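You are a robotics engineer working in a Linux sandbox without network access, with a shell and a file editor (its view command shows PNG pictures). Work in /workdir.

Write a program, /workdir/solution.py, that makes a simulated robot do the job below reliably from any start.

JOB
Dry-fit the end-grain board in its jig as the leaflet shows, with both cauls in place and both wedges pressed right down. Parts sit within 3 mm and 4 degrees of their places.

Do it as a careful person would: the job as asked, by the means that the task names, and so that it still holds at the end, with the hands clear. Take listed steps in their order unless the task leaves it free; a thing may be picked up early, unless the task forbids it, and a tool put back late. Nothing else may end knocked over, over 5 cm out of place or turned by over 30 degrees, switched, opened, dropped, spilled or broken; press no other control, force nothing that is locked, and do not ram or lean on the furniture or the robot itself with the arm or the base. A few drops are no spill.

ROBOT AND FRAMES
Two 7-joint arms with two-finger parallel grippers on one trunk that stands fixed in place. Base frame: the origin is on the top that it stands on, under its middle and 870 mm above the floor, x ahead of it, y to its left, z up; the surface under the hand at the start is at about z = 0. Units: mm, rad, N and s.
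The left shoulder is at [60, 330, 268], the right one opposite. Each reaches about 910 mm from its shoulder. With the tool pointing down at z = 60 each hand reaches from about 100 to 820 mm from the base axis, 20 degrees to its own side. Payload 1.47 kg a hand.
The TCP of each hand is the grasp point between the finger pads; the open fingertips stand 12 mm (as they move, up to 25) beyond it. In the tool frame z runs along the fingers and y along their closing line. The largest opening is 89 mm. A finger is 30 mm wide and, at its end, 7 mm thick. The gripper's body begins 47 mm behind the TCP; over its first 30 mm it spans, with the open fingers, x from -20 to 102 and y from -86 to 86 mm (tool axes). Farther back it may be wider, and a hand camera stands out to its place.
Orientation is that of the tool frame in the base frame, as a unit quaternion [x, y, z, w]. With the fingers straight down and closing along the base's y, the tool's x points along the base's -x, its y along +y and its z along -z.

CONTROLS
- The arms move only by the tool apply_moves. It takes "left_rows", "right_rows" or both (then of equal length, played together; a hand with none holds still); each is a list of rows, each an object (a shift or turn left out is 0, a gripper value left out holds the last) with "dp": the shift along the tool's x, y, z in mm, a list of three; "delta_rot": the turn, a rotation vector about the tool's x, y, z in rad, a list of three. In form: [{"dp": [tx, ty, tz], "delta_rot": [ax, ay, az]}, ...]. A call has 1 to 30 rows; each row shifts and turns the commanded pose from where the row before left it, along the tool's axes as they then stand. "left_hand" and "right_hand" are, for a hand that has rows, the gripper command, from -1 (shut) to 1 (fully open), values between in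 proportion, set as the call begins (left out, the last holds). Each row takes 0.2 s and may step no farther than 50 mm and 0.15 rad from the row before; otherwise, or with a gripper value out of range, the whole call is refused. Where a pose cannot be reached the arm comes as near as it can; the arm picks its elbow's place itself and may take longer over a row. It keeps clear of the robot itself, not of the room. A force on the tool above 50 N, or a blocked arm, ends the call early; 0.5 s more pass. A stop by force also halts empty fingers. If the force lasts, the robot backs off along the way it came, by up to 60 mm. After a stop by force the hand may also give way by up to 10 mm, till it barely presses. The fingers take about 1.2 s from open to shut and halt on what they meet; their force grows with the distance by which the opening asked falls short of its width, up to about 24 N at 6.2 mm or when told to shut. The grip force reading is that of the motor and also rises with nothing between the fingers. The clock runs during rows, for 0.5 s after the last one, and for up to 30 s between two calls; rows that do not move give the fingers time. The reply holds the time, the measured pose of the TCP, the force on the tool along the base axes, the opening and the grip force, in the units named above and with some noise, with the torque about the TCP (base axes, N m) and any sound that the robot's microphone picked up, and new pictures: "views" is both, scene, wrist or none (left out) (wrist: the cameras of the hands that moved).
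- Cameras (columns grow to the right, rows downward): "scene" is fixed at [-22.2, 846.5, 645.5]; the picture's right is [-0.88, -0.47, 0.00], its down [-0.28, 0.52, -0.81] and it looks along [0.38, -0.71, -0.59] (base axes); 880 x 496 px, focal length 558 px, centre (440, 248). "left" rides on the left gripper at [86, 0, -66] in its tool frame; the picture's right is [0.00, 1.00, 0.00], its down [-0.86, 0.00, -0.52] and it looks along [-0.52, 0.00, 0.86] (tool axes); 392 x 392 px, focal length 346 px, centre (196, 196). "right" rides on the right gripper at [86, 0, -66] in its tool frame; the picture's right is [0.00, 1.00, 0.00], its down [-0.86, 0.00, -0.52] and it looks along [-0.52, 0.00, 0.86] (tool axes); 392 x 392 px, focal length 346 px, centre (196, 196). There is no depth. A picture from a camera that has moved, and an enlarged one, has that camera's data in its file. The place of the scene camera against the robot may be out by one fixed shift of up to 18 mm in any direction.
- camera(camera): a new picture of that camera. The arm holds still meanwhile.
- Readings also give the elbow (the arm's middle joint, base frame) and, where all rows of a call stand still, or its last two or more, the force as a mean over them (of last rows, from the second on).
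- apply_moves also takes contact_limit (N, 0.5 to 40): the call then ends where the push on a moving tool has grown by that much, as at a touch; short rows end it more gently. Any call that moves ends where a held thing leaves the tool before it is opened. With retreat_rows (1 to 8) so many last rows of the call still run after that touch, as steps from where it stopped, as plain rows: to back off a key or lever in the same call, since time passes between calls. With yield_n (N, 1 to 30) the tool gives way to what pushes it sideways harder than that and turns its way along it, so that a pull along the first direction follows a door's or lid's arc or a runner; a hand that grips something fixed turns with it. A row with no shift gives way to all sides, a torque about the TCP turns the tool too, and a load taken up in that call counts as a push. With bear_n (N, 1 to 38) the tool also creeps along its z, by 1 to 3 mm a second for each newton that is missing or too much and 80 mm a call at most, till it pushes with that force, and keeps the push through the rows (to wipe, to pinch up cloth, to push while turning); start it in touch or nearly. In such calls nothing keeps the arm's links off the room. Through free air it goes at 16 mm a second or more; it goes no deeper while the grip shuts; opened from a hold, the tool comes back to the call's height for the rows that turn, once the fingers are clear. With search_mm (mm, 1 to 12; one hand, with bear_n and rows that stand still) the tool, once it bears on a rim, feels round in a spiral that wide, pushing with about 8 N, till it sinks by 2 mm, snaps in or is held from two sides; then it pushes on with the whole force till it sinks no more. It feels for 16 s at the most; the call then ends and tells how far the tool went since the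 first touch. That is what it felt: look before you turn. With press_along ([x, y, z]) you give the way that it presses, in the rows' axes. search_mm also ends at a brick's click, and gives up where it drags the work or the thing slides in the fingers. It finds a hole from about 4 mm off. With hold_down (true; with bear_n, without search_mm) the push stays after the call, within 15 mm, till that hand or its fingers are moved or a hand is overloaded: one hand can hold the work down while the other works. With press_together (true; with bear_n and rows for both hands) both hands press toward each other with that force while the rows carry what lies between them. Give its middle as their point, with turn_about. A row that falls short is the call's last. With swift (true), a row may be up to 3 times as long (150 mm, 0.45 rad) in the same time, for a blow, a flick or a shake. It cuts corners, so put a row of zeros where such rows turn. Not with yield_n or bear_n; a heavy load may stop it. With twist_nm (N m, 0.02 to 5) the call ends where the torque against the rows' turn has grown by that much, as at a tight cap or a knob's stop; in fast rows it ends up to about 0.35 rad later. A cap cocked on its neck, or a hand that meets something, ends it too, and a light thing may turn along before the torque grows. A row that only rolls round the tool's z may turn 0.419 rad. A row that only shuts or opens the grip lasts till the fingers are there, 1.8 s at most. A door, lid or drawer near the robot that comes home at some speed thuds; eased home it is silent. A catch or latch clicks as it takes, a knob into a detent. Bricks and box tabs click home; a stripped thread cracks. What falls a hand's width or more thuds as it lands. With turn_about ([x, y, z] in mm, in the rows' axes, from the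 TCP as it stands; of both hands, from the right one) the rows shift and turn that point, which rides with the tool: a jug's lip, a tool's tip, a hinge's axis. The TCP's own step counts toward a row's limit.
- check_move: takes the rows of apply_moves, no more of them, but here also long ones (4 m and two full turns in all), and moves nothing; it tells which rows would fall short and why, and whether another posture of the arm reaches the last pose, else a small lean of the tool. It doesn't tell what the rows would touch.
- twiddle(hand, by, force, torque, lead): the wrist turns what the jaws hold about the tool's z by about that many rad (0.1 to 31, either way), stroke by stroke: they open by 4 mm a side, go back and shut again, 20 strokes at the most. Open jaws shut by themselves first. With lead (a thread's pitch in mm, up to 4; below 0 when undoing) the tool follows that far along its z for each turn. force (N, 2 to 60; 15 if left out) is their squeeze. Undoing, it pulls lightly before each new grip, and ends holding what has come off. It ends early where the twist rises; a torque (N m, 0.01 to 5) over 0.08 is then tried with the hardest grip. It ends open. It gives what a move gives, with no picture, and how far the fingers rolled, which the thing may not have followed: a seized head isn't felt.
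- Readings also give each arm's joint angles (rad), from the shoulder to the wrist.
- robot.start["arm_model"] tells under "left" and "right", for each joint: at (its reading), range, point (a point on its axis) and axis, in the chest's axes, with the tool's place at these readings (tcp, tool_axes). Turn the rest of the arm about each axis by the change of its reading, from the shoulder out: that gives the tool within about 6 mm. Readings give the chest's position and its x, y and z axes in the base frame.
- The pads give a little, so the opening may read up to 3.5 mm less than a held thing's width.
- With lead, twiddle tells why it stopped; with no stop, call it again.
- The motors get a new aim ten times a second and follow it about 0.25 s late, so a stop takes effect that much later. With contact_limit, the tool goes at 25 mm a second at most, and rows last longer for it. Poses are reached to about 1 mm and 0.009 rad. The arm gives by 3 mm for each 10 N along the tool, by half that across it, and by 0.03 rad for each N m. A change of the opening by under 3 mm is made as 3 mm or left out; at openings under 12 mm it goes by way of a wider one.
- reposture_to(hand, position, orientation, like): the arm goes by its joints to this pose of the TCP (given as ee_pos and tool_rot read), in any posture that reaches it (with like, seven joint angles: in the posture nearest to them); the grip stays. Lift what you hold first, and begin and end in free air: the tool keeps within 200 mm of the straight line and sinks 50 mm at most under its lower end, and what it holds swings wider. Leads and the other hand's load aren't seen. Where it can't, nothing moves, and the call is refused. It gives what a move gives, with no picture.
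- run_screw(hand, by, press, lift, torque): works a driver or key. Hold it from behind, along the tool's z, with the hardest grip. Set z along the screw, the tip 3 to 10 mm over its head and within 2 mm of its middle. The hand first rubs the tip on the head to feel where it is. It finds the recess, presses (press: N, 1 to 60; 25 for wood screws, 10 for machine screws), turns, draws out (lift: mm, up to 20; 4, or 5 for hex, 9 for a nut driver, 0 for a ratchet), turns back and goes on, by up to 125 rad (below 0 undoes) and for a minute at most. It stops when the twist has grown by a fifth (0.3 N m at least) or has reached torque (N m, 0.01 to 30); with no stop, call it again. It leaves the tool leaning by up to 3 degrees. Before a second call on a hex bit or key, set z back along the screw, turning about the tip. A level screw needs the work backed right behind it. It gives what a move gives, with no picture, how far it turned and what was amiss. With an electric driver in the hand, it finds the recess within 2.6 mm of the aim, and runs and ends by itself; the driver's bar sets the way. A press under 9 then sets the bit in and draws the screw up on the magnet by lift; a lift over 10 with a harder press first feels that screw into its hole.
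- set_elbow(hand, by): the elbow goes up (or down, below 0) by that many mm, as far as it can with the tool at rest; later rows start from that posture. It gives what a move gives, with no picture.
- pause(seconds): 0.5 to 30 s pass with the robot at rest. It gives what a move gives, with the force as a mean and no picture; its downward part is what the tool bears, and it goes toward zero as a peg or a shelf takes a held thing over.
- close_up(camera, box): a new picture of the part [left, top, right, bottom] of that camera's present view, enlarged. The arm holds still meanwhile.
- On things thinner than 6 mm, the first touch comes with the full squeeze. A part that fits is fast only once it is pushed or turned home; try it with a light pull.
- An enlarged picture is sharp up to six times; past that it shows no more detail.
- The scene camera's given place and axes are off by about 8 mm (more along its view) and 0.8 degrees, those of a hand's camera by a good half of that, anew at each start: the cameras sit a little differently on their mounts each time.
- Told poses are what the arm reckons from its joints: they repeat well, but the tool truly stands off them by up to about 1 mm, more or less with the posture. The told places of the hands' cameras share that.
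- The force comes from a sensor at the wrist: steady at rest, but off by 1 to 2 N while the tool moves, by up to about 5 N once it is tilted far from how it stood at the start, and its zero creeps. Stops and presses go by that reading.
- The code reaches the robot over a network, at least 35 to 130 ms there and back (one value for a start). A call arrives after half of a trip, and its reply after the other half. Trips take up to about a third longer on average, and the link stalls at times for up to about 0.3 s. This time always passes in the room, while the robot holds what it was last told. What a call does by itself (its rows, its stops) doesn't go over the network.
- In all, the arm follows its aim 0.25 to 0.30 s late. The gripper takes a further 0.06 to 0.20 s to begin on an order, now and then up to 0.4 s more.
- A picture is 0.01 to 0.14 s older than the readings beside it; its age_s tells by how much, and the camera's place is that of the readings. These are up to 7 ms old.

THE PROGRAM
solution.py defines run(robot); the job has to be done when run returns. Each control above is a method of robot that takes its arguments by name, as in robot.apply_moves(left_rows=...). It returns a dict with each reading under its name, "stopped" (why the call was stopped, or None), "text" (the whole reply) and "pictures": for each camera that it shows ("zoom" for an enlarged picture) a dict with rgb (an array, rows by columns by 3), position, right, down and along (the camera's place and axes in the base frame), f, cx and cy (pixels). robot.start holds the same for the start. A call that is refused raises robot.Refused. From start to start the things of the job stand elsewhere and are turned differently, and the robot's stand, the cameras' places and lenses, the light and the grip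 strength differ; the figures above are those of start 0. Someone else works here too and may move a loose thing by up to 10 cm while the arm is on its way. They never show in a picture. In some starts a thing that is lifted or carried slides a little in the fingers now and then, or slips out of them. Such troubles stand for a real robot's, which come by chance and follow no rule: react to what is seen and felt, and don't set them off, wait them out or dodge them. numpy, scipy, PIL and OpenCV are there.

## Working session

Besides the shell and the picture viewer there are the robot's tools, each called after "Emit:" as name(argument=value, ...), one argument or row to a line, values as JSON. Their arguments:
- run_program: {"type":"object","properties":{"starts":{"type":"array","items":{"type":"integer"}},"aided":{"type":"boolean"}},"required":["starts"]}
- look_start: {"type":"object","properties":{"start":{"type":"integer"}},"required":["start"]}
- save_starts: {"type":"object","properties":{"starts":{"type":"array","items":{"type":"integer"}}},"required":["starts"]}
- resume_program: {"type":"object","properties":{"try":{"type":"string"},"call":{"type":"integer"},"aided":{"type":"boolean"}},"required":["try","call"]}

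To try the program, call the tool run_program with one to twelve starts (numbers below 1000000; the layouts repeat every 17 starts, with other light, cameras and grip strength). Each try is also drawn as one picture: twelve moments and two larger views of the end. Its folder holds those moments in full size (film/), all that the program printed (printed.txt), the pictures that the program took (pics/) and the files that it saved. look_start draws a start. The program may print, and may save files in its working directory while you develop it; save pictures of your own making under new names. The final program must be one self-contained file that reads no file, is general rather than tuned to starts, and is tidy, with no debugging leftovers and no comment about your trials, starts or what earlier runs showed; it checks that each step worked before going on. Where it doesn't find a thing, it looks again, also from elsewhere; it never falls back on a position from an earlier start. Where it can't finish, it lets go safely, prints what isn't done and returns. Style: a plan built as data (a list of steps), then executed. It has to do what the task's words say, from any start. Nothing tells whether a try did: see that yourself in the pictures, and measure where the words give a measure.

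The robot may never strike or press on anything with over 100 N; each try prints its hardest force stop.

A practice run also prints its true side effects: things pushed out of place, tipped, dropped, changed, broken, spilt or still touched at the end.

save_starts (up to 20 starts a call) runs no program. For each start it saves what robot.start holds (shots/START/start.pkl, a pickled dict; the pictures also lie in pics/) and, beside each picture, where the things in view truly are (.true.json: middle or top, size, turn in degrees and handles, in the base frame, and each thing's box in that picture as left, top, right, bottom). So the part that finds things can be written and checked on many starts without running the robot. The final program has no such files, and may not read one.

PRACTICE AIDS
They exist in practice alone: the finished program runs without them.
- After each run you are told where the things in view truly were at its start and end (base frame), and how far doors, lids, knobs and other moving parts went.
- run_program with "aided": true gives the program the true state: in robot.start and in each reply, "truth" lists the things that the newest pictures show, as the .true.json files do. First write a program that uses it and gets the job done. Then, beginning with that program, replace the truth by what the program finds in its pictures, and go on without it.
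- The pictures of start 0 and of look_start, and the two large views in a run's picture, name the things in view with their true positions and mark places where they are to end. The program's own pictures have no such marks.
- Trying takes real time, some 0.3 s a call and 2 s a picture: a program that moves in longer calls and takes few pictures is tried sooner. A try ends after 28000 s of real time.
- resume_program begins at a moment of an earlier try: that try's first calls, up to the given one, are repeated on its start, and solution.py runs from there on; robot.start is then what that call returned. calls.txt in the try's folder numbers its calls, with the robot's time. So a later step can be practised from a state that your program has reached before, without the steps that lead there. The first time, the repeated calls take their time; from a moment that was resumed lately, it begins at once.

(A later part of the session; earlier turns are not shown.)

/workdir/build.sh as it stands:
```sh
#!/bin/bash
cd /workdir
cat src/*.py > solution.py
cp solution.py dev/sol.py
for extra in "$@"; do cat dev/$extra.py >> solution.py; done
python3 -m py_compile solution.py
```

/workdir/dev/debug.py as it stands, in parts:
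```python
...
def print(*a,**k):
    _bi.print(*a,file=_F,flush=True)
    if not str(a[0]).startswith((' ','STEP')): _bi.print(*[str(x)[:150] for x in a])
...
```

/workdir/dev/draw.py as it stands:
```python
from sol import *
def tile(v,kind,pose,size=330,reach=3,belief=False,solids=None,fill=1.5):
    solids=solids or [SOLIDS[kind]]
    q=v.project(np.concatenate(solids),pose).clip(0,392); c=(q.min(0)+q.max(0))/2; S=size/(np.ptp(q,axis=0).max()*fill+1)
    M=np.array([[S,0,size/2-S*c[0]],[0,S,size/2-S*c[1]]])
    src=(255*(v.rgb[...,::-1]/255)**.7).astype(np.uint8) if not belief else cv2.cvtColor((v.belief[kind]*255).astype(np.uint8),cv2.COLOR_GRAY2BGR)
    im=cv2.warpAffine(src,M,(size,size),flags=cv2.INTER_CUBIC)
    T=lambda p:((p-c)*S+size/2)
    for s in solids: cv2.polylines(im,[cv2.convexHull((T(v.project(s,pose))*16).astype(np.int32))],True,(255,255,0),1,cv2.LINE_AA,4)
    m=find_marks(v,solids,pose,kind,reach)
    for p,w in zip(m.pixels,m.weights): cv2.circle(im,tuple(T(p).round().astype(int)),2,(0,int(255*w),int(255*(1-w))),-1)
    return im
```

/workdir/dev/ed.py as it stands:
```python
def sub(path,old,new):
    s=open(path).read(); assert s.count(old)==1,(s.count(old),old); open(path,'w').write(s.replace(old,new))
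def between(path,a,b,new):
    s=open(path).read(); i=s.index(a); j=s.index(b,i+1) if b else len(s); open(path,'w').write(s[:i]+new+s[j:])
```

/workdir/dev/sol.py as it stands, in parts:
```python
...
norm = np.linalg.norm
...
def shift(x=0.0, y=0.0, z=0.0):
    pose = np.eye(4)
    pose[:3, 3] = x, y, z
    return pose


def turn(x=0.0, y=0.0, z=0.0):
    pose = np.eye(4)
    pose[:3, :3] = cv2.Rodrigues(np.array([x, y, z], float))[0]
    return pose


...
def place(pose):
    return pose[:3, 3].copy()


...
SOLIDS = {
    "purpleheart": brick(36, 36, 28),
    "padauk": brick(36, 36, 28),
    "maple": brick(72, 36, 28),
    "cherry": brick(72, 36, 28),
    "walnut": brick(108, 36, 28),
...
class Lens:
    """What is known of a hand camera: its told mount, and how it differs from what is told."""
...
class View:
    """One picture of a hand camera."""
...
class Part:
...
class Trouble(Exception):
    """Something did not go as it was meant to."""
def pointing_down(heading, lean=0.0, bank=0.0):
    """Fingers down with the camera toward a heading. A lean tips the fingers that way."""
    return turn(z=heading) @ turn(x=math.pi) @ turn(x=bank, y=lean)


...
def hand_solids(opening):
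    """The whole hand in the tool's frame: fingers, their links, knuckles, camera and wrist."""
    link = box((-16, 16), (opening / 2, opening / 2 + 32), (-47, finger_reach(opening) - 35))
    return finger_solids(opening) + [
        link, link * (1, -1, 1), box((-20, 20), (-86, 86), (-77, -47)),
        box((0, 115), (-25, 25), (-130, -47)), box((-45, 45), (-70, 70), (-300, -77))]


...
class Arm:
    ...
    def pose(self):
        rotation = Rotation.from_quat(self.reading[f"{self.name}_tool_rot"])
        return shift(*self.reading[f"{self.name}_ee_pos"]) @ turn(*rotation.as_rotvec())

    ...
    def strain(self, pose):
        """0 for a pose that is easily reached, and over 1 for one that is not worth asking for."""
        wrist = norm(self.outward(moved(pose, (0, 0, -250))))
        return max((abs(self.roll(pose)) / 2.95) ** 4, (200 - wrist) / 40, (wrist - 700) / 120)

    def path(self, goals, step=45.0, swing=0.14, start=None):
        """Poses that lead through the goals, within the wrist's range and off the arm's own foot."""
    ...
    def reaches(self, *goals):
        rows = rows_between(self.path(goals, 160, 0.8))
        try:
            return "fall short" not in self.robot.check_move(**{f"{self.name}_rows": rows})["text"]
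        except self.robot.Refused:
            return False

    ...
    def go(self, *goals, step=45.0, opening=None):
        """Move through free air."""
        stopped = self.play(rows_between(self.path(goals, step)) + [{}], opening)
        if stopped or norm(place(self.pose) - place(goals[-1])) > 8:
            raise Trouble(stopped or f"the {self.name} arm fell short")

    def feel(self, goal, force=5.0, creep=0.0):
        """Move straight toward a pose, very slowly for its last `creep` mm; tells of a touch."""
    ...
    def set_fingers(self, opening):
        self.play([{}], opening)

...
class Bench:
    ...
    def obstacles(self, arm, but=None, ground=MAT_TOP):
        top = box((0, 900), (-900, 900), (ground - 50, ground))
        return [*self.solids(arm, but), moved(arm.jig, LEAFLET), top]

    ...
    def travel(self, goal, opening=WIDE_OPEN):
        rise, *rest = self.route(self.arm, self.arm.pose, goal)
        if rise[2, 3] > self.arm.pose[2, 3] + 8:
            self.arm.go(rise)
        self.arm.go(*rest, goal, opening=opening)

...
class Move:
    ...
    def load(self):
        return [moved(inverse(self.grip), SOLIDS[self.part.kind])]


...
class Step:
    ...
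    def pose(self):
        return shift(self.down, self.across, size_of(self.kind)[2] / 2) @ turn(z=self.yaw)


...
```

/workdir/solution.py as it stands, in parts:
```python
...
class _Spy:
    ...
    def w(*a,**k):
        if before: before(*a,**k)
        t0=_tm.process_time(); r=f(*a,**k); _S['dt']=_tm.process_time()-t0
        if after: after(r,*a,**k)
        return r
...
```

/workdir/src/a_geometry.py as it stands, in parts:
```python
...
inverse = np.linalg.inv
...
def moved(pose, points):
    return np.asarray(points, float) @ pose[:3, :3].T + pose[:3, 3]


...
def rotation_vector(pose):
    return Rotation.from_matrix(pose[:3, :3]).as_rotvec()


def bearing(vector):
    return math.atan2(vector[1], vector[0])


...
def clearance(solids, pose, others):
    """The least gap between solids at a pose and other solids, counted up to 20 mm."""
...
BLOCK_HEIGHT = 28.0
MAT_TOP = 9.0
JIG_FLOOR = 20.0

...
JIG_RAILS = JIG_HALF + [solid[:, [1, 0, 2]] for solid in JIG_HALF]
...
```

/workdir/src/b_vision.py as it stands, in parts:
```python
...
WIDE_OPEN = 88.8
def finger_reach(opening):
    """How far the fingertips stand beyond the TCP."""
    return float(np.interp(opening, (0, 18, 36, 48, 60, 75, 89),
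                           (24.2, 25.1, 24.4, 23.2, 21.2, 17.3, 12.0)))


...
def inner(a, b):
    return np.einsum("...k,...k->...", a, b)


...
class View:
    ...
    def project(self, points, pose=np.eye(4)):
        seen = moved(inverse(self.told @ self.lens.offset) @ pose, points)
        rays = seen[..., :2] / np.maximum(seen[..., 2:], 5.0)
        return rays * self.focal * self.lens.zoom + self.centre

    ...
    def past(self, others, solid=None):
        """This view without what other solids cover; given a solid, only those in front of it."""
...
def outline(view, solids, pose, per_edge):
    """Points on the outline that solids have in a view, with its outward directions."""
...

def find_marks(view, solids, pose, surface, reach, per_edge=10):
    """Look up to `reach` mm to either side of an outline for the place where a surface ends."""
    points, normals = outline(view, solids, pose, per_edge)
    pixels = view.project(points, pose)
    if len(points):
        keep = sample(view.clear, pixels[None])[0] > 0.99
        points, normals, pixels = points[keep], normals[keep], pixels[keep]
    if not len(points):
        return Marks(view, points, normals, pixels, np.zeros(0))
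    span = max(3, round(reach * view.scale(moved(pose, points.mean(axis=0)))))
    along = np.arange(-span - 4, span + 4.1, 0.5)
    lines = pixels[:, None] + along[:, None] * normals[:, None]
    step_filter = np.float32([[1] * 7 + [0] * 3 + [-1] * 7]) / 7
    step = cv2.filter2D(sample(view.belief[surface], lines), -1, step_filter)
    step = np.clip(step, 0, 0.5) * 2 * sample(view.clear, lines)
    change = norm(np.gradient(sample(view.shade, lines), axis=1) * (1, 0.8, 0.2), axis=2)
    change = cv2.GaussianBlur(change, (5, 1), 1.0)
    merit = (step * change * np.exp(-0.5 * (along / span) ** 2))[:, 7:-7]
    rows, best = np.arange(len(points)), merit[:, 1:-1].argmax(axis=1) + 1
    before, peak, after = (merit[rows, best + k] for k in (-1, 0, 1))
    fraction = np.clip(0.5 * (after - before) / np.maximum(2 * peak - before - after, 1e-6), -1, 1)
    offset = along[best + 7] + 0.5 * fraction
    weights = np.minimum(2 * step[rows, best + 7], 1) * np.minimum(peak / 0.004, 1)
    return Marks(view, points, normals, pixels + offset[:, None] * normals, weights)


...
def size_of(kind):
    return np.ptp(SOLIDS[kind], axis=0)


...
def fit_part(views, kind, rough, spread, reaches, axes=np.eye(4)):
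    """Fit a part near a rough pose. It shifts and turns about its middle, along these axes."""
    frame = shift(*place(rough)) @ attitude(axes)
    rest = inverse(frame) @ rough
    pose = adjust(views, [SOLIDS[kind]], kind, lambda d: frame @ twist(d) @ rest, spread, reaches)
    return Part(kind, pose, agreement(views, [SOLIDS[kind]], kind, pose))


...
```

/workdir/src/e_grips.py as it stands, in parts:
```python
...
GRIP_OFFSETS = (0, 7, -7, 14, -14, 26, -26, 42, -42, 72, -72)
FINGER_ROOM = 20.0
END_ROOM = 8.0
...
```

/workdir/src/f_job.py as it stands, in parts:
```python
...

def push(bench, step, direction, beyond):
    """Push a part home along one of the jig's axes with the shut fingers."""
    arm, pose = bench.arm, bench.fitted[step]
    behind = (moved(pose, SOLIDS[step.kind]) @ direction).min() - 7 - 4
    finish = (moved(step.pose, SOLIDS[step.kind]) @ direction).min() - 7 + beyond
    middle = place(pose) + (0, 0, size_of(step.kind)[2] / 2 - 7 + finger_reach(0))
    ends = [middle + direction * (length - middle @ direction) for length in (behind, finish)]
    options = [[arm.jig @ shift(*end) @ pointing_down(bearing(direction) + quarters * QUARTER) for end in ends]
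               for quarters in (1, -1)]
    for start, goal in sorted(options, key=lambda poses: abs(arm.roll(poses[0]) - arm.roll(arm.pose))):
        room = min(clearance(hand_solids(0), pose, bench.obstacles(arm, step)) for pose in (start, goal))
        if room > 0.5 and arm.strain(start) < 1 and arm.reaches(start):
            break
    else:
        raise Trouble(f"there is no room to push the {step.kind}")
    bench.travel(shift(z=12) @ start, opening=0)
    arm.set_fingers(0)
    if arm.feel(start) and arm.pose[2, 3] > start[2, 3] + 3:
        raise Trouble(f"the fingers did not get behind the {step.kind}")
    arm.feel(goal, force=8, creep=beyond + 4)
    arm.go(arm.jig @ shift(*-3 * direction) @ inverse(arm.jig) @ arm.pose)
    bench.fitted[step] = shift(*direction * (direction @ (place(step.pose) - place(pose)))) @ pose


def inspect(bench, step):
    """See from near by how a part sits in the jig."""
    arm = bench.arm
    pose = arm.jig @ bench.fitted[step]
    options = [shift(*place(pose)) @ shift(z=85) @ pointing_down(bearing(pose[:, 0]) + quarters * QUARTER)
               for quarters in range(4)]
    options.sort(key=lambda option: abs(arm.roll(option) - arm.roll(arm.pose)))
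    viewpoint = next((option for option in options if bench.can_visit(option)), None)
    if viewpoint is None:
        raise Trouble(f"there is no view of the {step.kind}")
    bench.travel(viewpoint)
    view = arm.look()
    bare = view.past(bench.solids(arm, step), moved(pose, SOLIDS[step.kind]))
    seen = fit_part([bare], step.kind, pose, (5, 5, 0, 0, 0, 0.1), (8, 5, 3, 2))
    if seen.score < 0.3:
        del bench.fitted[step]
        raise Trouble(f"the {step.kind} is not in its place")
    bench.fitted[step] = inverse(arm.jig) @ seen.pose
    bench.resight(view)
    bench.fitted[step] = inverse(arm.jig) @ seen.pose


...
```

```bash
cd /workdir && grep -h "carry:" runs/009_start[135]/printed.txt | cut -c1-130; sed 's/{.*//' runs/009_start1/printed.txt | awk '/STEP 9/,/no room/' | cut -c1-150
```

```text
  @50 carry: purp [389.1 -31.1  76.9] y89.8 t3 s1.00 | true [391.0, -31.0, 79.0] y-90.0 t0 err [-1.9 -0.1 -2.1]
  @75 carry: waln [380.3 -88.9  74.8] y90.0 t0 s0.99 | true [380.0, -90.0, 78.0] y-90.0 t0 err [ 0.3  1.1 -3.2]
  @100 carry: purp [ 378.5 -162.9   76.7] y-0.4 t3 s0.96 | true [379.0, -164.0, 79.0] y0.0 t0 err [-0.5  1.1 -2.3]
  @125 carry: waln [317.2 -29.6  79.1] y-0.5 t1 s0.97 | true [318.0, -29.0, 81.0] y0.0 t0 err [-0.8 -0.6 -1.9]
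  @160 carry: mapl [344.6 -71.7  77.5] y90.0 t1 s0.83 | true [344.0, -72.0, 79.0] y90.0 t0 err [ 0.6  0.3 -1.5]
  @185 carry: cher [298.7 -67.2  76.8] y179.5 t1 s0.78 | true [300.0, -67.0, 79.0] y0.0 t0 err [-1.3 -0.2 -2.2]
  @210 carry: pada [307.6 -90.6  76.3] y-90.0 t4 s0.63 | true [308.0, -92.0, 78.0] y180.0 t0 err [-0.4  1.4 -1.7]
  @238 carry: cher [ 335.9 -138.4   78.8] y-0.3 t0 s0.85 | true [338.0, -138.0, 81.0] y180.0 t0 err [-2.1 -0.4 -2.2]
  @270 carry: mapl [ 282.4 -121.8   75.5] y-90.7 t2 s0.64 | true [281.0, -121.0, 77.0] y89.0 t0 err [ 1.4 -0.8 -1.5]
  @295 carry: waln [ 319.1 -174.8   77.3] y180.0 t0 s0.98 | true [318.0, -175.0, 80.0] y180.0 t0 err [ 1.1  0.2 -2.7]
  @50 carry: purp [379.4 -17.   76.4] y-0.1 t3 s0.96 | true [379.0, -19.0, 79.0] y-90.0 t0 err [ 0.4  2.  -2.6]
  @75 carry: waln [379.8 -90.   75.2] y90.2 t0 s0.97 | true [380.0, -91.0, 78.0] y-90.0 t0 err [-0.2  1.  -2.8]
  @109 carry: purp [ 380.  -158.7   76.8] y-90.0 t1 s0.97 | true [379.0, -161.0, 78.0] y-89.0 t0 err [ 1.   2.3 -1.2]
  @135 carry: waln [316.1 -30.1  76.5] y-0.2 t1 s0.94 | true [317.0, -30.0, 80.0] y0.0 t0 err [-0.9 -0.1 -3.5]
  @160 carry: mapl [342.7 -71.6  78.4] y89.7 t1 s0.94 | true [343.0, -73.0, 80.0] y90.0 t0 err [-0.3  1.4 -1.6]
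  @197 carry: cher [298.5 -66.6  76.8] y179.5 t1 s0.62 | true [300.0, -66.0, 79.0] y0.0 t0 err [-1.5 -0.6 -2.2]
  @222 carry: pada [309.  -88.6  77.6] y-0.0 t2 s0.95 | true [310.0, -90.0, 79.0] y90.0 t0 err [-1.   1.4 -1.4]
  @248 carry: cher [ 336.9 -137.4   76.1] y179.5 t1 s0.70 | true [338.0, -138.0, 78.0] y180.0 t0 err [-1.1  0.6 -1.9]
  @277 carry: mapl [ 269.7 -107.9   75.8] y89.9 t1 s0.88 | true [270.0, -109.0, 79.0] y90.0 t0 err [-0.3  1.1 -3.2]
  @302 carry: waln [ 317. -174.   78.] y179.9 t1 s0.98 | true [318.0, -173.0, 80.0] y0.0 t0 err [-1. -1. -2.]
  @50 carry: purp [388.6 -30.4  76. ] y89.8 t3 s0.98 | true [391.0, -30.0, 79.0] y-90.0 t0 err [-2.4 -0.4 -3. ]
  @75 carry: waln [379.5 -88.6  75.4] y89.7 t0 s0.95 | true [379.0, -90.0, 78.0] y-90.0 t0 err [ 0.5  1.4 -2.6]
  @101 carry: purp [ 388.6 -175.2   76.4] y0.1 t2 s0.99 | true [392.0, -175.0, 80.0] y-90.0 t0 err [-3.4 -0.2 -3.6]
  @127 carry: waln [318.3 -30.4  78. ] y179.8 t0 s0.93 | true [319.0, -30.0, 80.0] y0.0 t0 err [-0.7 -0.4 -2. ]
  @152 carry: mapl [344.4 -70.6  78.1] y-90.2 t1 s0.94 | true [344.0, -72.0, 80.0] y90.0 t0 err [ 0.4  1.4 -1.9]
  @177 carry: cher [299.9 -66.9  75.5] y179.8 t0 s0.49 | true [301.0, -67.0, 78.0] y0.0 t0 err [-1.1  0.1 -2.5]
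STEP 9 walnut call 286 t426
  plan cpu 0.1 left waln [397.4 187.6  23. ] y1.5 t0 s0.95 grip [-7.   0.  27.9] w36/56 pick [ 1.5  0.  -0. ] put [ 327.3 -154.8   33.9] [179.7   0.  
   .288 t433 take/travel/go l n25 [390.1 187.7 106.7] F[ 0.5 -1.4  0.6] w88.4 g0.0 j7 0.866  
  @289 take: waln [397.  188.3  23. ] y1.5 t0 s0.80 | true [397.0, 189.0, 23.0] y1.0 t0 err [ 0.  -0.7  0. ]
   .290 t434 do_step/take/go l n2 [390.1 188.4  81. ] F[ 0.2 -1.1  0.7] w56.3 g0.0 j7 0.831  
   .291 t435 do_step/take/set_fingers l n1 [390.1 188.3  81. ] F[ 0.1 -1.1  0.7] w56.3 g0.0 j7 0.833  
   .292 t437 do_step/take/feel l n8 [390.2 188.8  51.5] F[ 0.4 -1.3  0.8] w56.3 g0.1 j7 0.773  
   .293 t439 do_step/take/set_fingers l n1 [390.1 188.7  51.5] F[ 0.  -1.2  0.8] w36.1 g27.8 j7 0.775  
   .294 t445 put_block/carry/go l n26 [ 325.6 -174.8  108. ] F[ 0.5 -1.1  0. ] w36.1 g27.4 j7 -1.484  
  @295 carry: waln [ 319.1 -174.8   77.3] y180.0 t0 s0.98 | true [318.0, -175.0, 80.0] y180.0 t0 err [ 1.1  0.2 -2.7]
  jig [418.    6.5  19.9]
   .296 t446 put_block/lower/go l n2 [ 325.6 -175.3  108.2] F[ 0.5 -1.2  0.2] w36.1 g27.6 j7 -1.491  
   .297 t450 put_block/lower/feel l n16 [ 326.  -176.4   62.5] F[-0.5 -1.1  2.5] w36.1 g27.6 j7 -1.468  
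   .298 t453 do_step/put_block/feel l n11 [ 335.  -174.8   62.6] F[-2.1 -0.7  1.3] w36.1 g27.5 j7 -1.478  
   .299 t454 put_block/let_go/set_fingers l n1 [ 335.9 -175.    62.4] F[ 0.1 -1.3  0.6] w40.7 g0.1 j7 -1.48  
   .300 t455 put_block/let_go/go l n4 [ 335.5 -174.9   86.5] F[ 0.2 -1.2  0.5] w41.1 g0.0 j7 -1.496  
there is no room to push the walnut
```

```bash
cd /workdir && export OMP_NUM_THREADS=1 OPENBLAS_NUM_THREADS=1; sed 's/{.*//' runs/009_start0/printed.txt | awk '/STEP 5/,/STEP 6/' | cut -c1-170 | head -22; grep -c "left the tool" runs/009_start*/printed.txt; grep -h "^the \|^some" runs/009_start*/printed.txt
cat > dev/replay.py <<'E'
import sys,pickle,glob,re,time; sys.path.insert(0,'dev')
import sol
from sol import *
from PIL import Image
cv2.setNumThreads(1)
np.set_printoptions(suppress=True,linewidth=200,precision=2)
def tparts(T):
    out=[]
    for t in T or []:
        k=[k for k in SOLIDS if k in t['name']]
        if k: p=Part(k[0],shift(*t['centre'])@turn(z=math.radians(t['yaw']-(90 if k[0]=='wedge' else 0)))); p.tilt=t['tilt']; out.append(p)
    return out
class Run:
    def __init__(s,d):
        s.d=d; log,s.states=pickle.load(open(d+'/log.pkl','rb')); s.pics={x[0]:x for x in log}
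        st=s.states[min(s.states)]; s.lens={}; s.jig={}
        for n,j,L in st['arms']: s.lens[n]=Lens(None); s.lens[n].__dict__.update(L); s.jig[n]=j
        import os
        s.txt=open(d+('/trace.txt' if os.path.exists(d+'/trace.txt') else '/printed.txt')).read()
        s.w={int(a):float(b) for a,b in re.findall(r'   \.(\d+) .*? w(-?[\d.]+) g',s.txt)}
    def view(s,n):
        _,cam,meta,T=s.pics[n]; w=s.w[max(k for k in s.w if k<n)]
        v=View(dict(meta,rgb=np.array(Image.open(f'{s.d}/pics/{n:03d}_{cam}.png').convert('RGB'))),s.lens[cam],w); v.truth=tparts(T); v.cam=cam
        return v
    def calls(s,who): return [(int(n),[k for k in SOLIDS if k.startswith(kk)][0]) for n,kk in re.findall(r'@(\d+) '+who+r': (\w+)',s.txt)]
E
cat > dev/t2.py <<'E'
from replay import *
from draw import tile
ims=[]
for d,ns in (('runs/009_start5',(50,177)),('runs/009_start1',(210,270,295)),('runs/009_start0',(208,))):
    r=Run(d)
    for n in ns:
        v=r.view(n); p=min(v.truth,key=lambda p:norm(place(p.pose)[:2]-place(v.tool)[:2]))
        ims.append(np.vstack([tile(v,p.kind,p.pose,300),tile(v,p.kind,p.pose,300,belief=True)]))
cv2.imwrite('pics/m.png',np.hstack(ims))
E
ls runs/009_start5/pics | wc -l; python3 dev/t2.py
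```

```text
STEP 5 cherry call 166 t256
  plan cpu 0.0 left cher [265.8 355.4  23. ] y82.3 t0 s0.91 grip [ 0.   0.  22.4] w36/56 pick [82.3  0.  -0. ] put [308.3 104.3  34. ] [ 0.1  0.  -0. ]
   .168 t261 take/travel/go l n24 [265.1 355.5 100.3] F[-0.1  0.5  0.6] w88.9 g0.0 j7 0.869  
  @169 take: cher [266.2 354.5  23. ] y83.0 t0 s0.85 | true [266.0, 355.0, 23.0] y-97.0 t0 err [ 0.2 -0.5  0. ]
   .170 t263 do_step/take/go l n2 [266.3 354.3  75.6] F[-0.1  0.6  0.4] w56.2 g0.0 j7 1.014  
   .171 t264 do_step/take/set_fingers l n1 [266.2 354.3  75.6] F[-0.2  0.3  0.6] w56.2 g0.0 j7 1.014  
   .172 t266 do_step/take/feel l n8 [266.2 353.9  45.6] F[-0.5  0.6  0.4] w56.2 g0.1 j7 1.061  
   .173 t267 do_step/take/set_fingers l n1 [266.2 353.9  45.6] F[-0.2  0.6  0.5] w35.9 g23.9 j7 1.061  
   .174 t270 put_block/carry/go l n15 [285.5 194.5 114.9] F[-0.5  0.6  0.1] w0.0 g19.0 j7 0.81 stopped in row 10 (left hand): the held thing left the tool; the commanded 
stopped in row 10 (left hand): the held thing left the tool; the commanded pose is now the measured one
   .176 t274 views_of/travel/go l n19 [283.5 168.7 211.9] F[-0.2  0.6  0.5] w88.9 g0.1 j7 -1.164  
   .179 t279 views_of/travel/go l n18 [307.  207.8 211.9] F[-0.2 -0.2  0.3] w88.9 g0.1 j7 0.773  
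   .182 t281 views_of/travel/go l n7 [366.8 192.8 195. ] F[-0.8  0.4  0.5] w88.9 g0.1 j7 0.195  
  @183 scan [285.5 194.5 114.9] 290 cpu 2.2
      waln [397.9 283.6  23. ] y83.5 t0 s0.94 | true [398.0, 283.0, 23.0] y-97.0 t0 err [-0.1  0.6  0. ]
      cher [278.  253.8  23. ] y53.3 t0 s0.88 | true [278.0, 253.0, 23.0] y-128.0 t0 err [-0.   0.8  0. ]
  plan cpu 0.0 left cher [278.  253.8  23. ] y53.3 t0 s0.88 grip [ 0.   0.  22.4] w36/56 pick [53.3  0.  -0. ] put [308.3 104.3  34. ] [ 0.1  0.  -0. ]
   .185 t286 take/travel/go l n9 [278.  254.  100.9] F[-0.4  0.4  0.2] w88.9 g0.0 j7 0.911  
  @186 take: cher [278.2 253.1  23. ] y52.0 t0 s0.82 | true [278.0, 253.0, 23.0] y-128.0 t0 err [0.2 0.1 0. ]
   .187 t287 do_step/take/go l n2 [278.1 253.8  75.5] F[0.3 0.8 0.7] w56.2 g0.0 j7 0.885  
   .188 t288 do_step/take/set_fingers l n1 [278.1 253.8  75.6] F[0.1 0.6 0.5] w56.2 g0.0 j7 0.885  
   .189 t290 do_step/take/feel l n8 [278.4 252.1  44.5] F[-0.2  0.1  0.4] w56.2 g0.2 j7 0.885  
runs/009_start0/printed.txt:2
runs/009_start1/printed.txt:0
runs/009_start2/printed.txt:0
runs/009_start3/printed.txt:0
runs/009_start4/printed.txt:0
runs/009_start5/printed.txt:0
the cherry is not where it was seen
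74Traceback (most recent call last):
  File "/workdir/dev/t2.py", line 7, in <module>
    v=r.view(n); p=min(v.truth,key=lambda p:norm(place(p.pose)[:2]-place(v.tool)[:2]))
  File "/workdir/dev/replay.py", line 23, in view
    v=View(dict(meta,rgb=np.array(Image.open(f'{s.d}/pics/{n:03d}_{cam}.png').convert('RGB'))),s.lens[cam],w); v.truth=tparts(T); v.cam=cam
                                  ~~~~~~~~~~^^^^^^^^^^^^^^^^^^^^^^^^^^^^^^^^^
    fp = builtins.open(filename, "rb")
FileNotFoundError: [Errno 2] No such file or directory: 'runs/009_start5/pics/050_left.png'
```

View /workdir/pics/m.png

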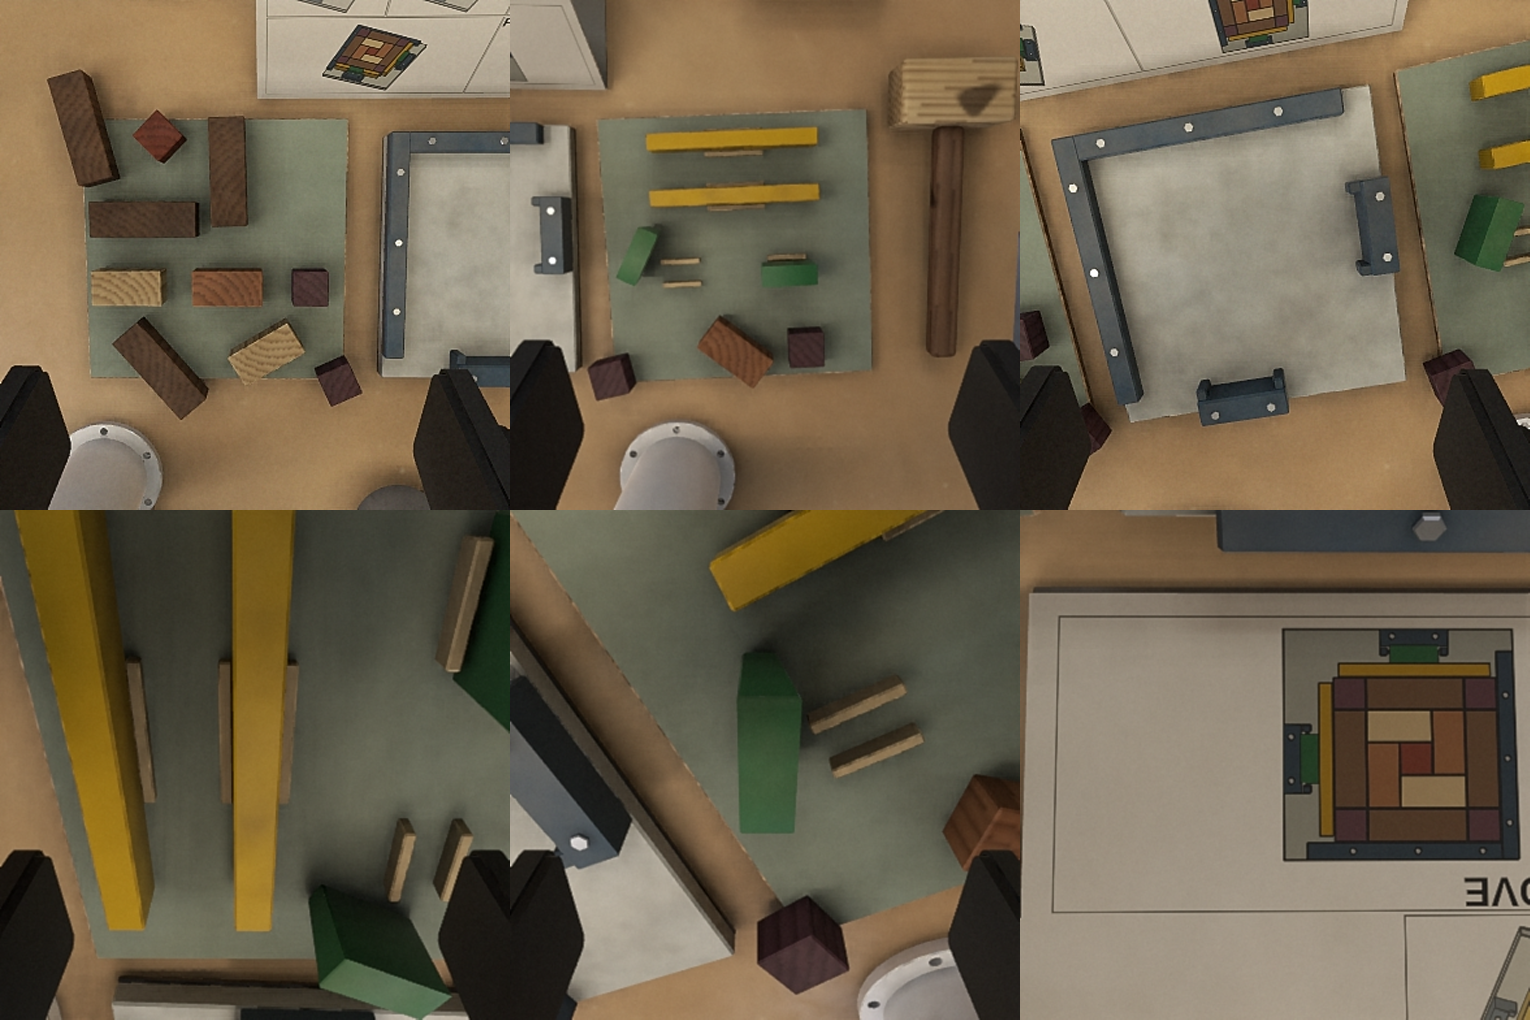

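```bash
cd /workdir && export OMP_NUM_THREADS=1 OPENBLAS_NUM_THREADS=1; ls runs/009_start5/pics | grep png | tr '\n' ' '; grep camera runs/009_start5/calls.txt | cut -d' ' -f1 | tr '\n' ' '; tail -1 runs/009_start5/calls.txt
PYTHONPATH=dev python3 - <<'E'
from ed import *
sub('dev/replay.py',"f'{s.d}/pics/{n:03d}_{cam}.png'","s.files[n]")
sub('dev/replay.py',"        import os\n","        import os\n        s.files=dict(zip(sorted(s.pics),sorted([f for f in glob.glob(d+'/pics/*.png') if '/000_' not in f],key=lambda f:int(os.path.basename(f).split('_')[0]))))\n")
E
python3 dev/t2.py
```

```text
000_left.png 000_right.png 000_scene.png 006_right.png 009_right.png 012_right.png 014_right.png 017_right.png 020_right.png 024_right.png 027_right.png 031_left.png 034_left.png 037_left.png 039_left.png 042_left.png 045_left.png 049_left.png 052_left.png 056_left.png 064_left.png 083_left.png 086_left.png 093_left.png 112_left.png 116_right.png 123_right.png 142_right.png 146_left.png 153_left.png 171_left.png 174_left.png 181_left.png 198_left.png 201_left.png 208_left.png 225_left.png 4 6 8 10 12 15 18 21 24 26 28 30 32 35 38 41 44 50 66 69 75 91 95 101 117 121 127 143 146 152 168 171 177 193 194 288.9 s apply_moves
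```

View /workdir/pics/m.png

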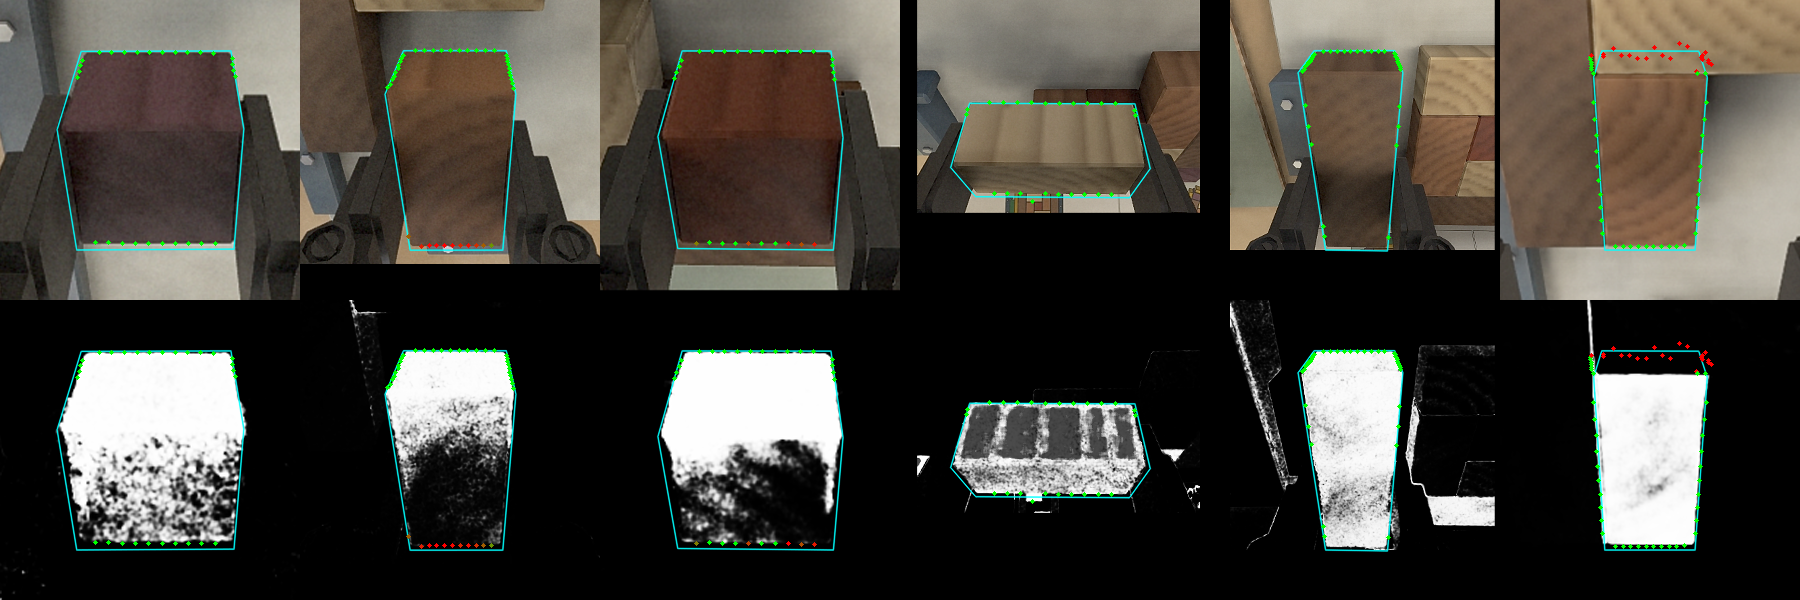

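```bash
cd /workdir && export OMP_NUM_THREADS=1 OPENBLAS_NUM_THREADS=1; PYTHONPATH=dev python3 - <<'E'
from ed import *
sub('src/b_vision.py','''    points, normals = outline(view, solids, pose, per_edge)
    pixels = view.project(points, pose)
''','''    points, normals = outline(view, solids, pose, per_edge)
    if surface in SOLIDS:
        points = eased(view, pose, points, normals)
    pixels = view.project(points, pose)
''')
sub('src/b_vision.py','''def find_marks(''','''def eased(view, pose, points, normals):
    """Where points on the outline of a sharp-edged part come to lie as its edges are rounded."""
    to_camera = inverse(view.told) @ pose
    seen = moved(to_camera, points)
    outward = np.column_stack([normals, -inner(normals, seen[:, :2]) / seen[:, 2]]) @ to_camera[:3, :3]
    outward /= norm(outward, axis=1, keepdims=True)
    return points - outward * EDGE_RADIUS * (np.abs(outward).sum(axis=1, keepdims=True) - 1)


def find_marks(''')
sub('src/a_geometry.py','MAT_TOP = 9.0\n','EDGE_RADIUS = 1.5\nMAT_TOP = 9.0\n')
E
./build.sh debug
cat > dev/t3.py <<'E'
from replay import *
from multiprocessing import Pool
RAD=[0,1.5,2.5]
def one(d):
    r=Run(d); out=[]
    for who in ('take','carry','inspect'):
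        for n,kind in r.calls(who):
            v=r.view(n); c=[p for p in v.truth if p.kind==kind]
            if not c: continue
            p=min(c,key=lambda p:norm(place(p.pose)[:2]-place(v.tool)[:2]))
            if norm(place(p.pose)[:2]-place(v.tool)[:2])>25: continue
            if who!='carry': v=v.past([*moved(r.jig[v.cam],JIG_RAILS)]+[q.solid for q in v.truth if q is not p],p.solid)
            for rad in RAD:
                sol.EDGE_RADIUS=rad
                q=fit_part([v],kind,p.pose,(5,.5,5,.01,.12,.01),(10,7,5,3,2),v.tool) if who=='carry' else fit_part([v],kind,p.pose,(5,5,0,0,0,.1),(8,5,3,2))
                e=v.tool[:3,:3].T@(place(q.pose)-place(p.pose)); a=np.degrees(v.tool[:3,:3].T@rotation_vector(q.pose@inverse(p.pose)))
                out.append((who,rad,size_of(kind)[0],*e,*a[1:],q.score))
    return out
if __name__=='__main__':
    with Pool(2) as P: R=sum(P.map(one,sorted(glob.glob(sys.argv[1]))),[])
    for who in ('take','carry','inspect'):
        for L in (36,72,108,168,54):
            for rad in RAD:
                X=np.array([x[3:] for x in R if x[:3]==(who,rad,L)])
                if len(X): print(who,L,rad,len(X),X.mean(0),X.std(0))
E
python3 dev/t3.py 'runs/009_*'
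```

```text
take 36 0 13 [-0.29  0.22 -0.01 -0.   -0.25  0.81] [0.62 0.59 0.03 0.   0.38 0.05]
take 36 1.5 13 [ 0.35  0.18 -0.05 -0.   -0.09  0.95] [0.64 0.58 0.12 0.   0.33 0.04]
take 36 2.5 13 [ 0.53  0.16 -0.07 -0.   -0.07  0.98] [0.67 0.58 0.16 0.   0.34 0.01]
take 72 0 15 [-0.06  0.06  0.03  0.   -0.16  0.83] [0.52 0.49 0.1  0.   0.38 0.09]
take 72 1.5 15 [ 0.39  0.08 -0.03 -0.   -0.1   0.93] [0.49 0.49 0.1  0.   0.44 0.08]
take 72 2.5 15 [ 0.6   0.09 -0.05 -0.   -0.09  0.94] [0.54 0.48 0.13 0.   0.46 0.08]
take 108 0 13 [-0.3   0.55 -0.   -0.   -0.22  0.79] [0.57 0.55 0.   0.   0.38 0.02]
take 108 1.5 13 [ 0.14  0.55 -0.   -0.   -0.11  0.94] [0.59 0.57 0.   0.   0.38 0.03]
take 108 2.5 13 [ 0.43  0.53 -0.   -0.   -0.08  0.98] [0.56 0.58 0.   0.   0.39 0.04]
carry 36 0 13 [-2.15  0.05  2.61  2.73  0.02  0.94] [1.03 0.19 0.9  0.88 0.06 0.09]
carry 36 1.5 13 [-0.55  0.08  1.16  0.45  0.02  0.94] [0.78 0.22 0.57 0.62 0.07 0.1 ]
carry 36 2.5 13 [ 0.6   0.09  0.05 -0.79  0.03  0.94] [0.77 0.23 0.54 0.47 0.07 0.1 ]
carry 72 0 14 [-1.22  0.09  1.91  0.2   0.05  0.78] [0.52 0.32 0.5  0.9  0.17 0.13]
carry 72 1.5 14 [0.07 0.11 0.55 0.05 0.07 0.76] [0.48 0.32 0.5  0.7  0.17 0.13]
carry 72 2.5 14 [ 0.94  0.13 -0.39 -0.09  0.07  0.75] [0.5  0.32 0.59 0.69 0.17 0.13]
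carry 108 0 13 [-1.26  0.23  2.73  0.25  0.14  0.96] [0.57 0.31 0.61 0.29 0.21 0.01]
carry 108 1.5 13 [-0.2   0.27  0.81  0.13  0.15  0.97] [0.57 0.31 0.6  0.25 0.22 0.02]
carry 108 2.5 13 [ 0.51  0.29 -0.48  0.02  0.16  0.96] [0.57 0.31 0.59 0.26 0.23 0.03]
inspect 36 0 13 [ 0.63 -0.08 -0.    0.   -0.62  0.9 ] [0.96 0.73 0.   0.   0.4  0.03]
inspect 36 1.5 13 [ 0.38 -0.1  -0.    0.   -0.41  0.96] [0.64 0.73 0.   0.   0.43 0.01]
inspect 36 2.5 13 [ 0.17 -0.09 -0.    0.   -0.27  0.97] [0.63 0.72 0.   0.   0.38 0.02]
inspect 72 0 14 [ 1.08 -0.18  0.    0.   -0.23  0.9 ] [1.14 0.59 0.   0.   0.31 0.07]
inspect 72 1.5 14 [ 0.89 -0.18  0.    0.   -0.16  0.94] [0.64 0.58 0.   0.   0.26 0.02]
inspect 72 2.5 14 [ 0.66 -0.18  0.    0.   -0.09  0.94] [0.52 0.57 0.   0.   0.24 0.03]
inspect 108 0 12 [ 0.41 -0.06 -0.   -0.   -0.02  0.88] [1.3  0.45 0.   0.   0.29 0.08]
inspect 108 1.5 12 [ 0.45 -0.02 -0.   -0.    0.05  0.95] [0.89 0.4  0.   0.   0.26 0.04]
inspect 108 2.5 12 [ 0.36 -0.   -0.   -0.    0.07  0.96] [0.74 0.39 0.   0.   0.2  0.05]
```

```bash
cd /workdir && export OMP_NUM_THREADS=1 OPENBLAS_NUM_THREADS=1; PYTHONPATH=dev python3 - <<'E'
from ed import *
sub('src/a_geometry.py','EDGE_RADIUS = 1.5','EDGE_RADIUS = 2.0')
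between('src/f_job.py','def push(','def inspect(','''def push(bench, step, direction, beyond):
    """Push a part to its place along one of the jig's axes, with the edges of both fingers."""
    arm, pose = bench.arm, bench.fitted[step]
    now, home = (moved(where, SOLIDS[step.kind]) for where in (pose, step.pose))
    opening = np.clip(np.ptp(home @ np.cross(direction, (0, 0, 1))) - 20, 0, WIDE_OPEN)
    middle = place(pose) + (0, 0, size_of(step.kind)[2] / 2 - 7 + finger_reach(opening))
    ends = [middle + direction * (face - FINGER_EDGE - middle @ direction)
            for face in ((now @ direction).min() - 4, (home @ direction).min() + beyond)]
    options = [[arm.jig @ shift(*end) @ pointing_down(bearing(way * direction)) for end in ends] for way in (1, -1)]
    for start, goal in sorted(options, key=lambda poses: arm.strain(poses[0])):
        room = min(clearance(hand_solids(opening), pose, bench.obstacles(arm, step)) for pose in (start, goal))
        if room > 0.5 and arm.strain(start) < 1 and arm.reaches(start):
            break
    else:
        raise Trouble(f"there is no room to push the {step.kind}")
    bench.travel(shift(z=14) @ start, opening)
    arm.set_fingers(opening)
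    if arm.feel(start) and arm.pose[2, 3] > start[2, 3] + 3:
        raise Trouble(f"the fingers did not get behind the {step.kind}")
    arm.feel(goal, force=8, creep=beyond + 4)
    arm.go(arm.jig @ shift(*-3 * direction) @ inverse(arm.jig) @ arm.pose)
    bench.fitted[step] = shift(*direction * (direction @ (place(step.pose) - place(pose)))) @ pose


''')
sub('src/e_grips.py','FINGER_ROOM = 20.0','FINGER_EDGE = 15.0\nFINGER_ROOM = 20.0')
E
./build.sh debug; python3 dev/t_vis.py; python3 dev/t_close.py | head -12
```

```text
0 10s e1.6 pur:93,93,89,92 pad:84 map:97,85 che:96,96 wal:98,98,94,88,60T,53T cau:95,89 wed:96,88
15 10s e1.0 pur:98,98,97,97 pad:97 map:95,94,47T che:98,97 wal:99,96,98,96,60T,52T cau:92,89 wed:96,96T
   BAD wedge [337.0, -375.0, 19.0] [ 335.  -375.4   18.5] dy 180 tilt 83 sc 0.97
1 10s e1.5 pur:98,94,93,92 pad:95 map:94,92 che:98,98 wal:92,98,90,70,59T,53T cau:95,91 wed:96,97
10 9s e1.1 pur:98,95,91,91 pad:94 map:95,84,48T che:96,98 wal:99,98,98,97,55T,58T cau:95,93 wed:94,96
11 10s e0.9 pur:99,95,96,98 pad:91 map:96,95 che:98,98 wal:99,97,98,99 cau:93,95 wed:98,98
12 10s e0.9 pur:95,91,86,88 pad:91 map:83,55 che:96,96 wal:98,97,96,92,58T cau:92,89 wed:97,95
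14 10s e1.2 pur:95,93,93T,91 pad:90T map:90,88 che:92,96 wal:95,97,94,78,58T,47T cau:91,95 wed:92,91
   BAD padauk [184.0, 275.0, 23.0] [182.7 276.7  19.8] dy 1 tilt 8 sc 0.91
   BAD purpleheart [176.0, -501.0, 23.0] [ 174.  -503.4   18. ] dy -1 tilt 10 sc 0.93
3 10s e1.2 pur:93,96,92,93 pad:81 map:97,76,45T,46T che:96,98 wal:96,95,84,66,57T,46T cau:94,91 wed:96,96
4 10s e1.3 pur:91,88,99,96 pad:82 map:95,78 che:93,95 wal:97,98,93,75,61T cau:93,92 wed:98,98
5 10s e0.6 pur:96,94,96,93 pad:87 map:94,96,47T che:98,98 wal:98,99,99,97,61T cau:94,92 wed:94,97
6 11s e1.0 pur:98,98,86,97T pad:98 map:92,75,46 che:97,95 wal:98,98,97,97,50T,61T,53T cau:96,92 wed:95,91
   BAD purpleheart [231.0, -453.0, 23.0] [ 230.8 -454.8   20.5] dy -0 tilt 11 sc 0.98
7 11s e0.8 pur:86,94,95,92 pad:78 map:95,95 che:93,95 wal:96,97,92,75,59T cau:93,89 wed:96,98
8 10s e1.2 pur:91,96,95,96 pad:82 map:96,81 che:97,98 wal:97,96,95,86,70T cau:90,92 wed:96,97
9 10s e0.8 pur:99,98,98,97 pad:95 map:96,85,45 che:98,98 wal:99,98,98,88,61T,47T cau:94,92 wed:97,94
 purpleheart 27 [ 0.49 -0.15 -0.08  0.97  0.43] [0.59 0.67 0.64 0.02 0.07] 0.92 0.38
      padauk 14 [ 0.29 -0.02  0.23  0.96  0.51] [0.64 0.38 0.63 0.06 0.11] 0.76 0.24
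       maple 14 [ 0.43 -0.2   0.19  0.94  0.44] [0.33 0.59 0.35 0.06 0.06] 0.75 0.42
      cherry 26 [ 0.06 -0.21  0.06  0.94  0.43] [0.54 0.57 0.44 0.08 0.09] 0.7 0.23
      walnut 14 [0.13 0.32 0.14 0.93 0.43] [0.64 0.79 0.45 0.08 0.08] 0.75 0.36
        caul 14 [ 1.   -0.1   0.03  0.93  0.32] [0.75 0.59 0.23 0.02 0.05] 0.89 0.51
       wedge 14 [ 0.53 -0.13 -0.34  0.94  0.68] [0.61 0.66 0.48 0.04 0.02] 0.83 0.2
('purpleheart', '15', 'left') [  0.51 -13.42   2.     0.09   0.13]
('cherry', '4', 'right') [-0.12 -0.26 -0.23  0.7   0.48]
('caul', '4', 'right') [ 2.   -0.58 -0.03  0.93  0.34]
('cherry', '7', 'right') [ 0.28 -0.85 -1.02  0.72  0.4 ]
```

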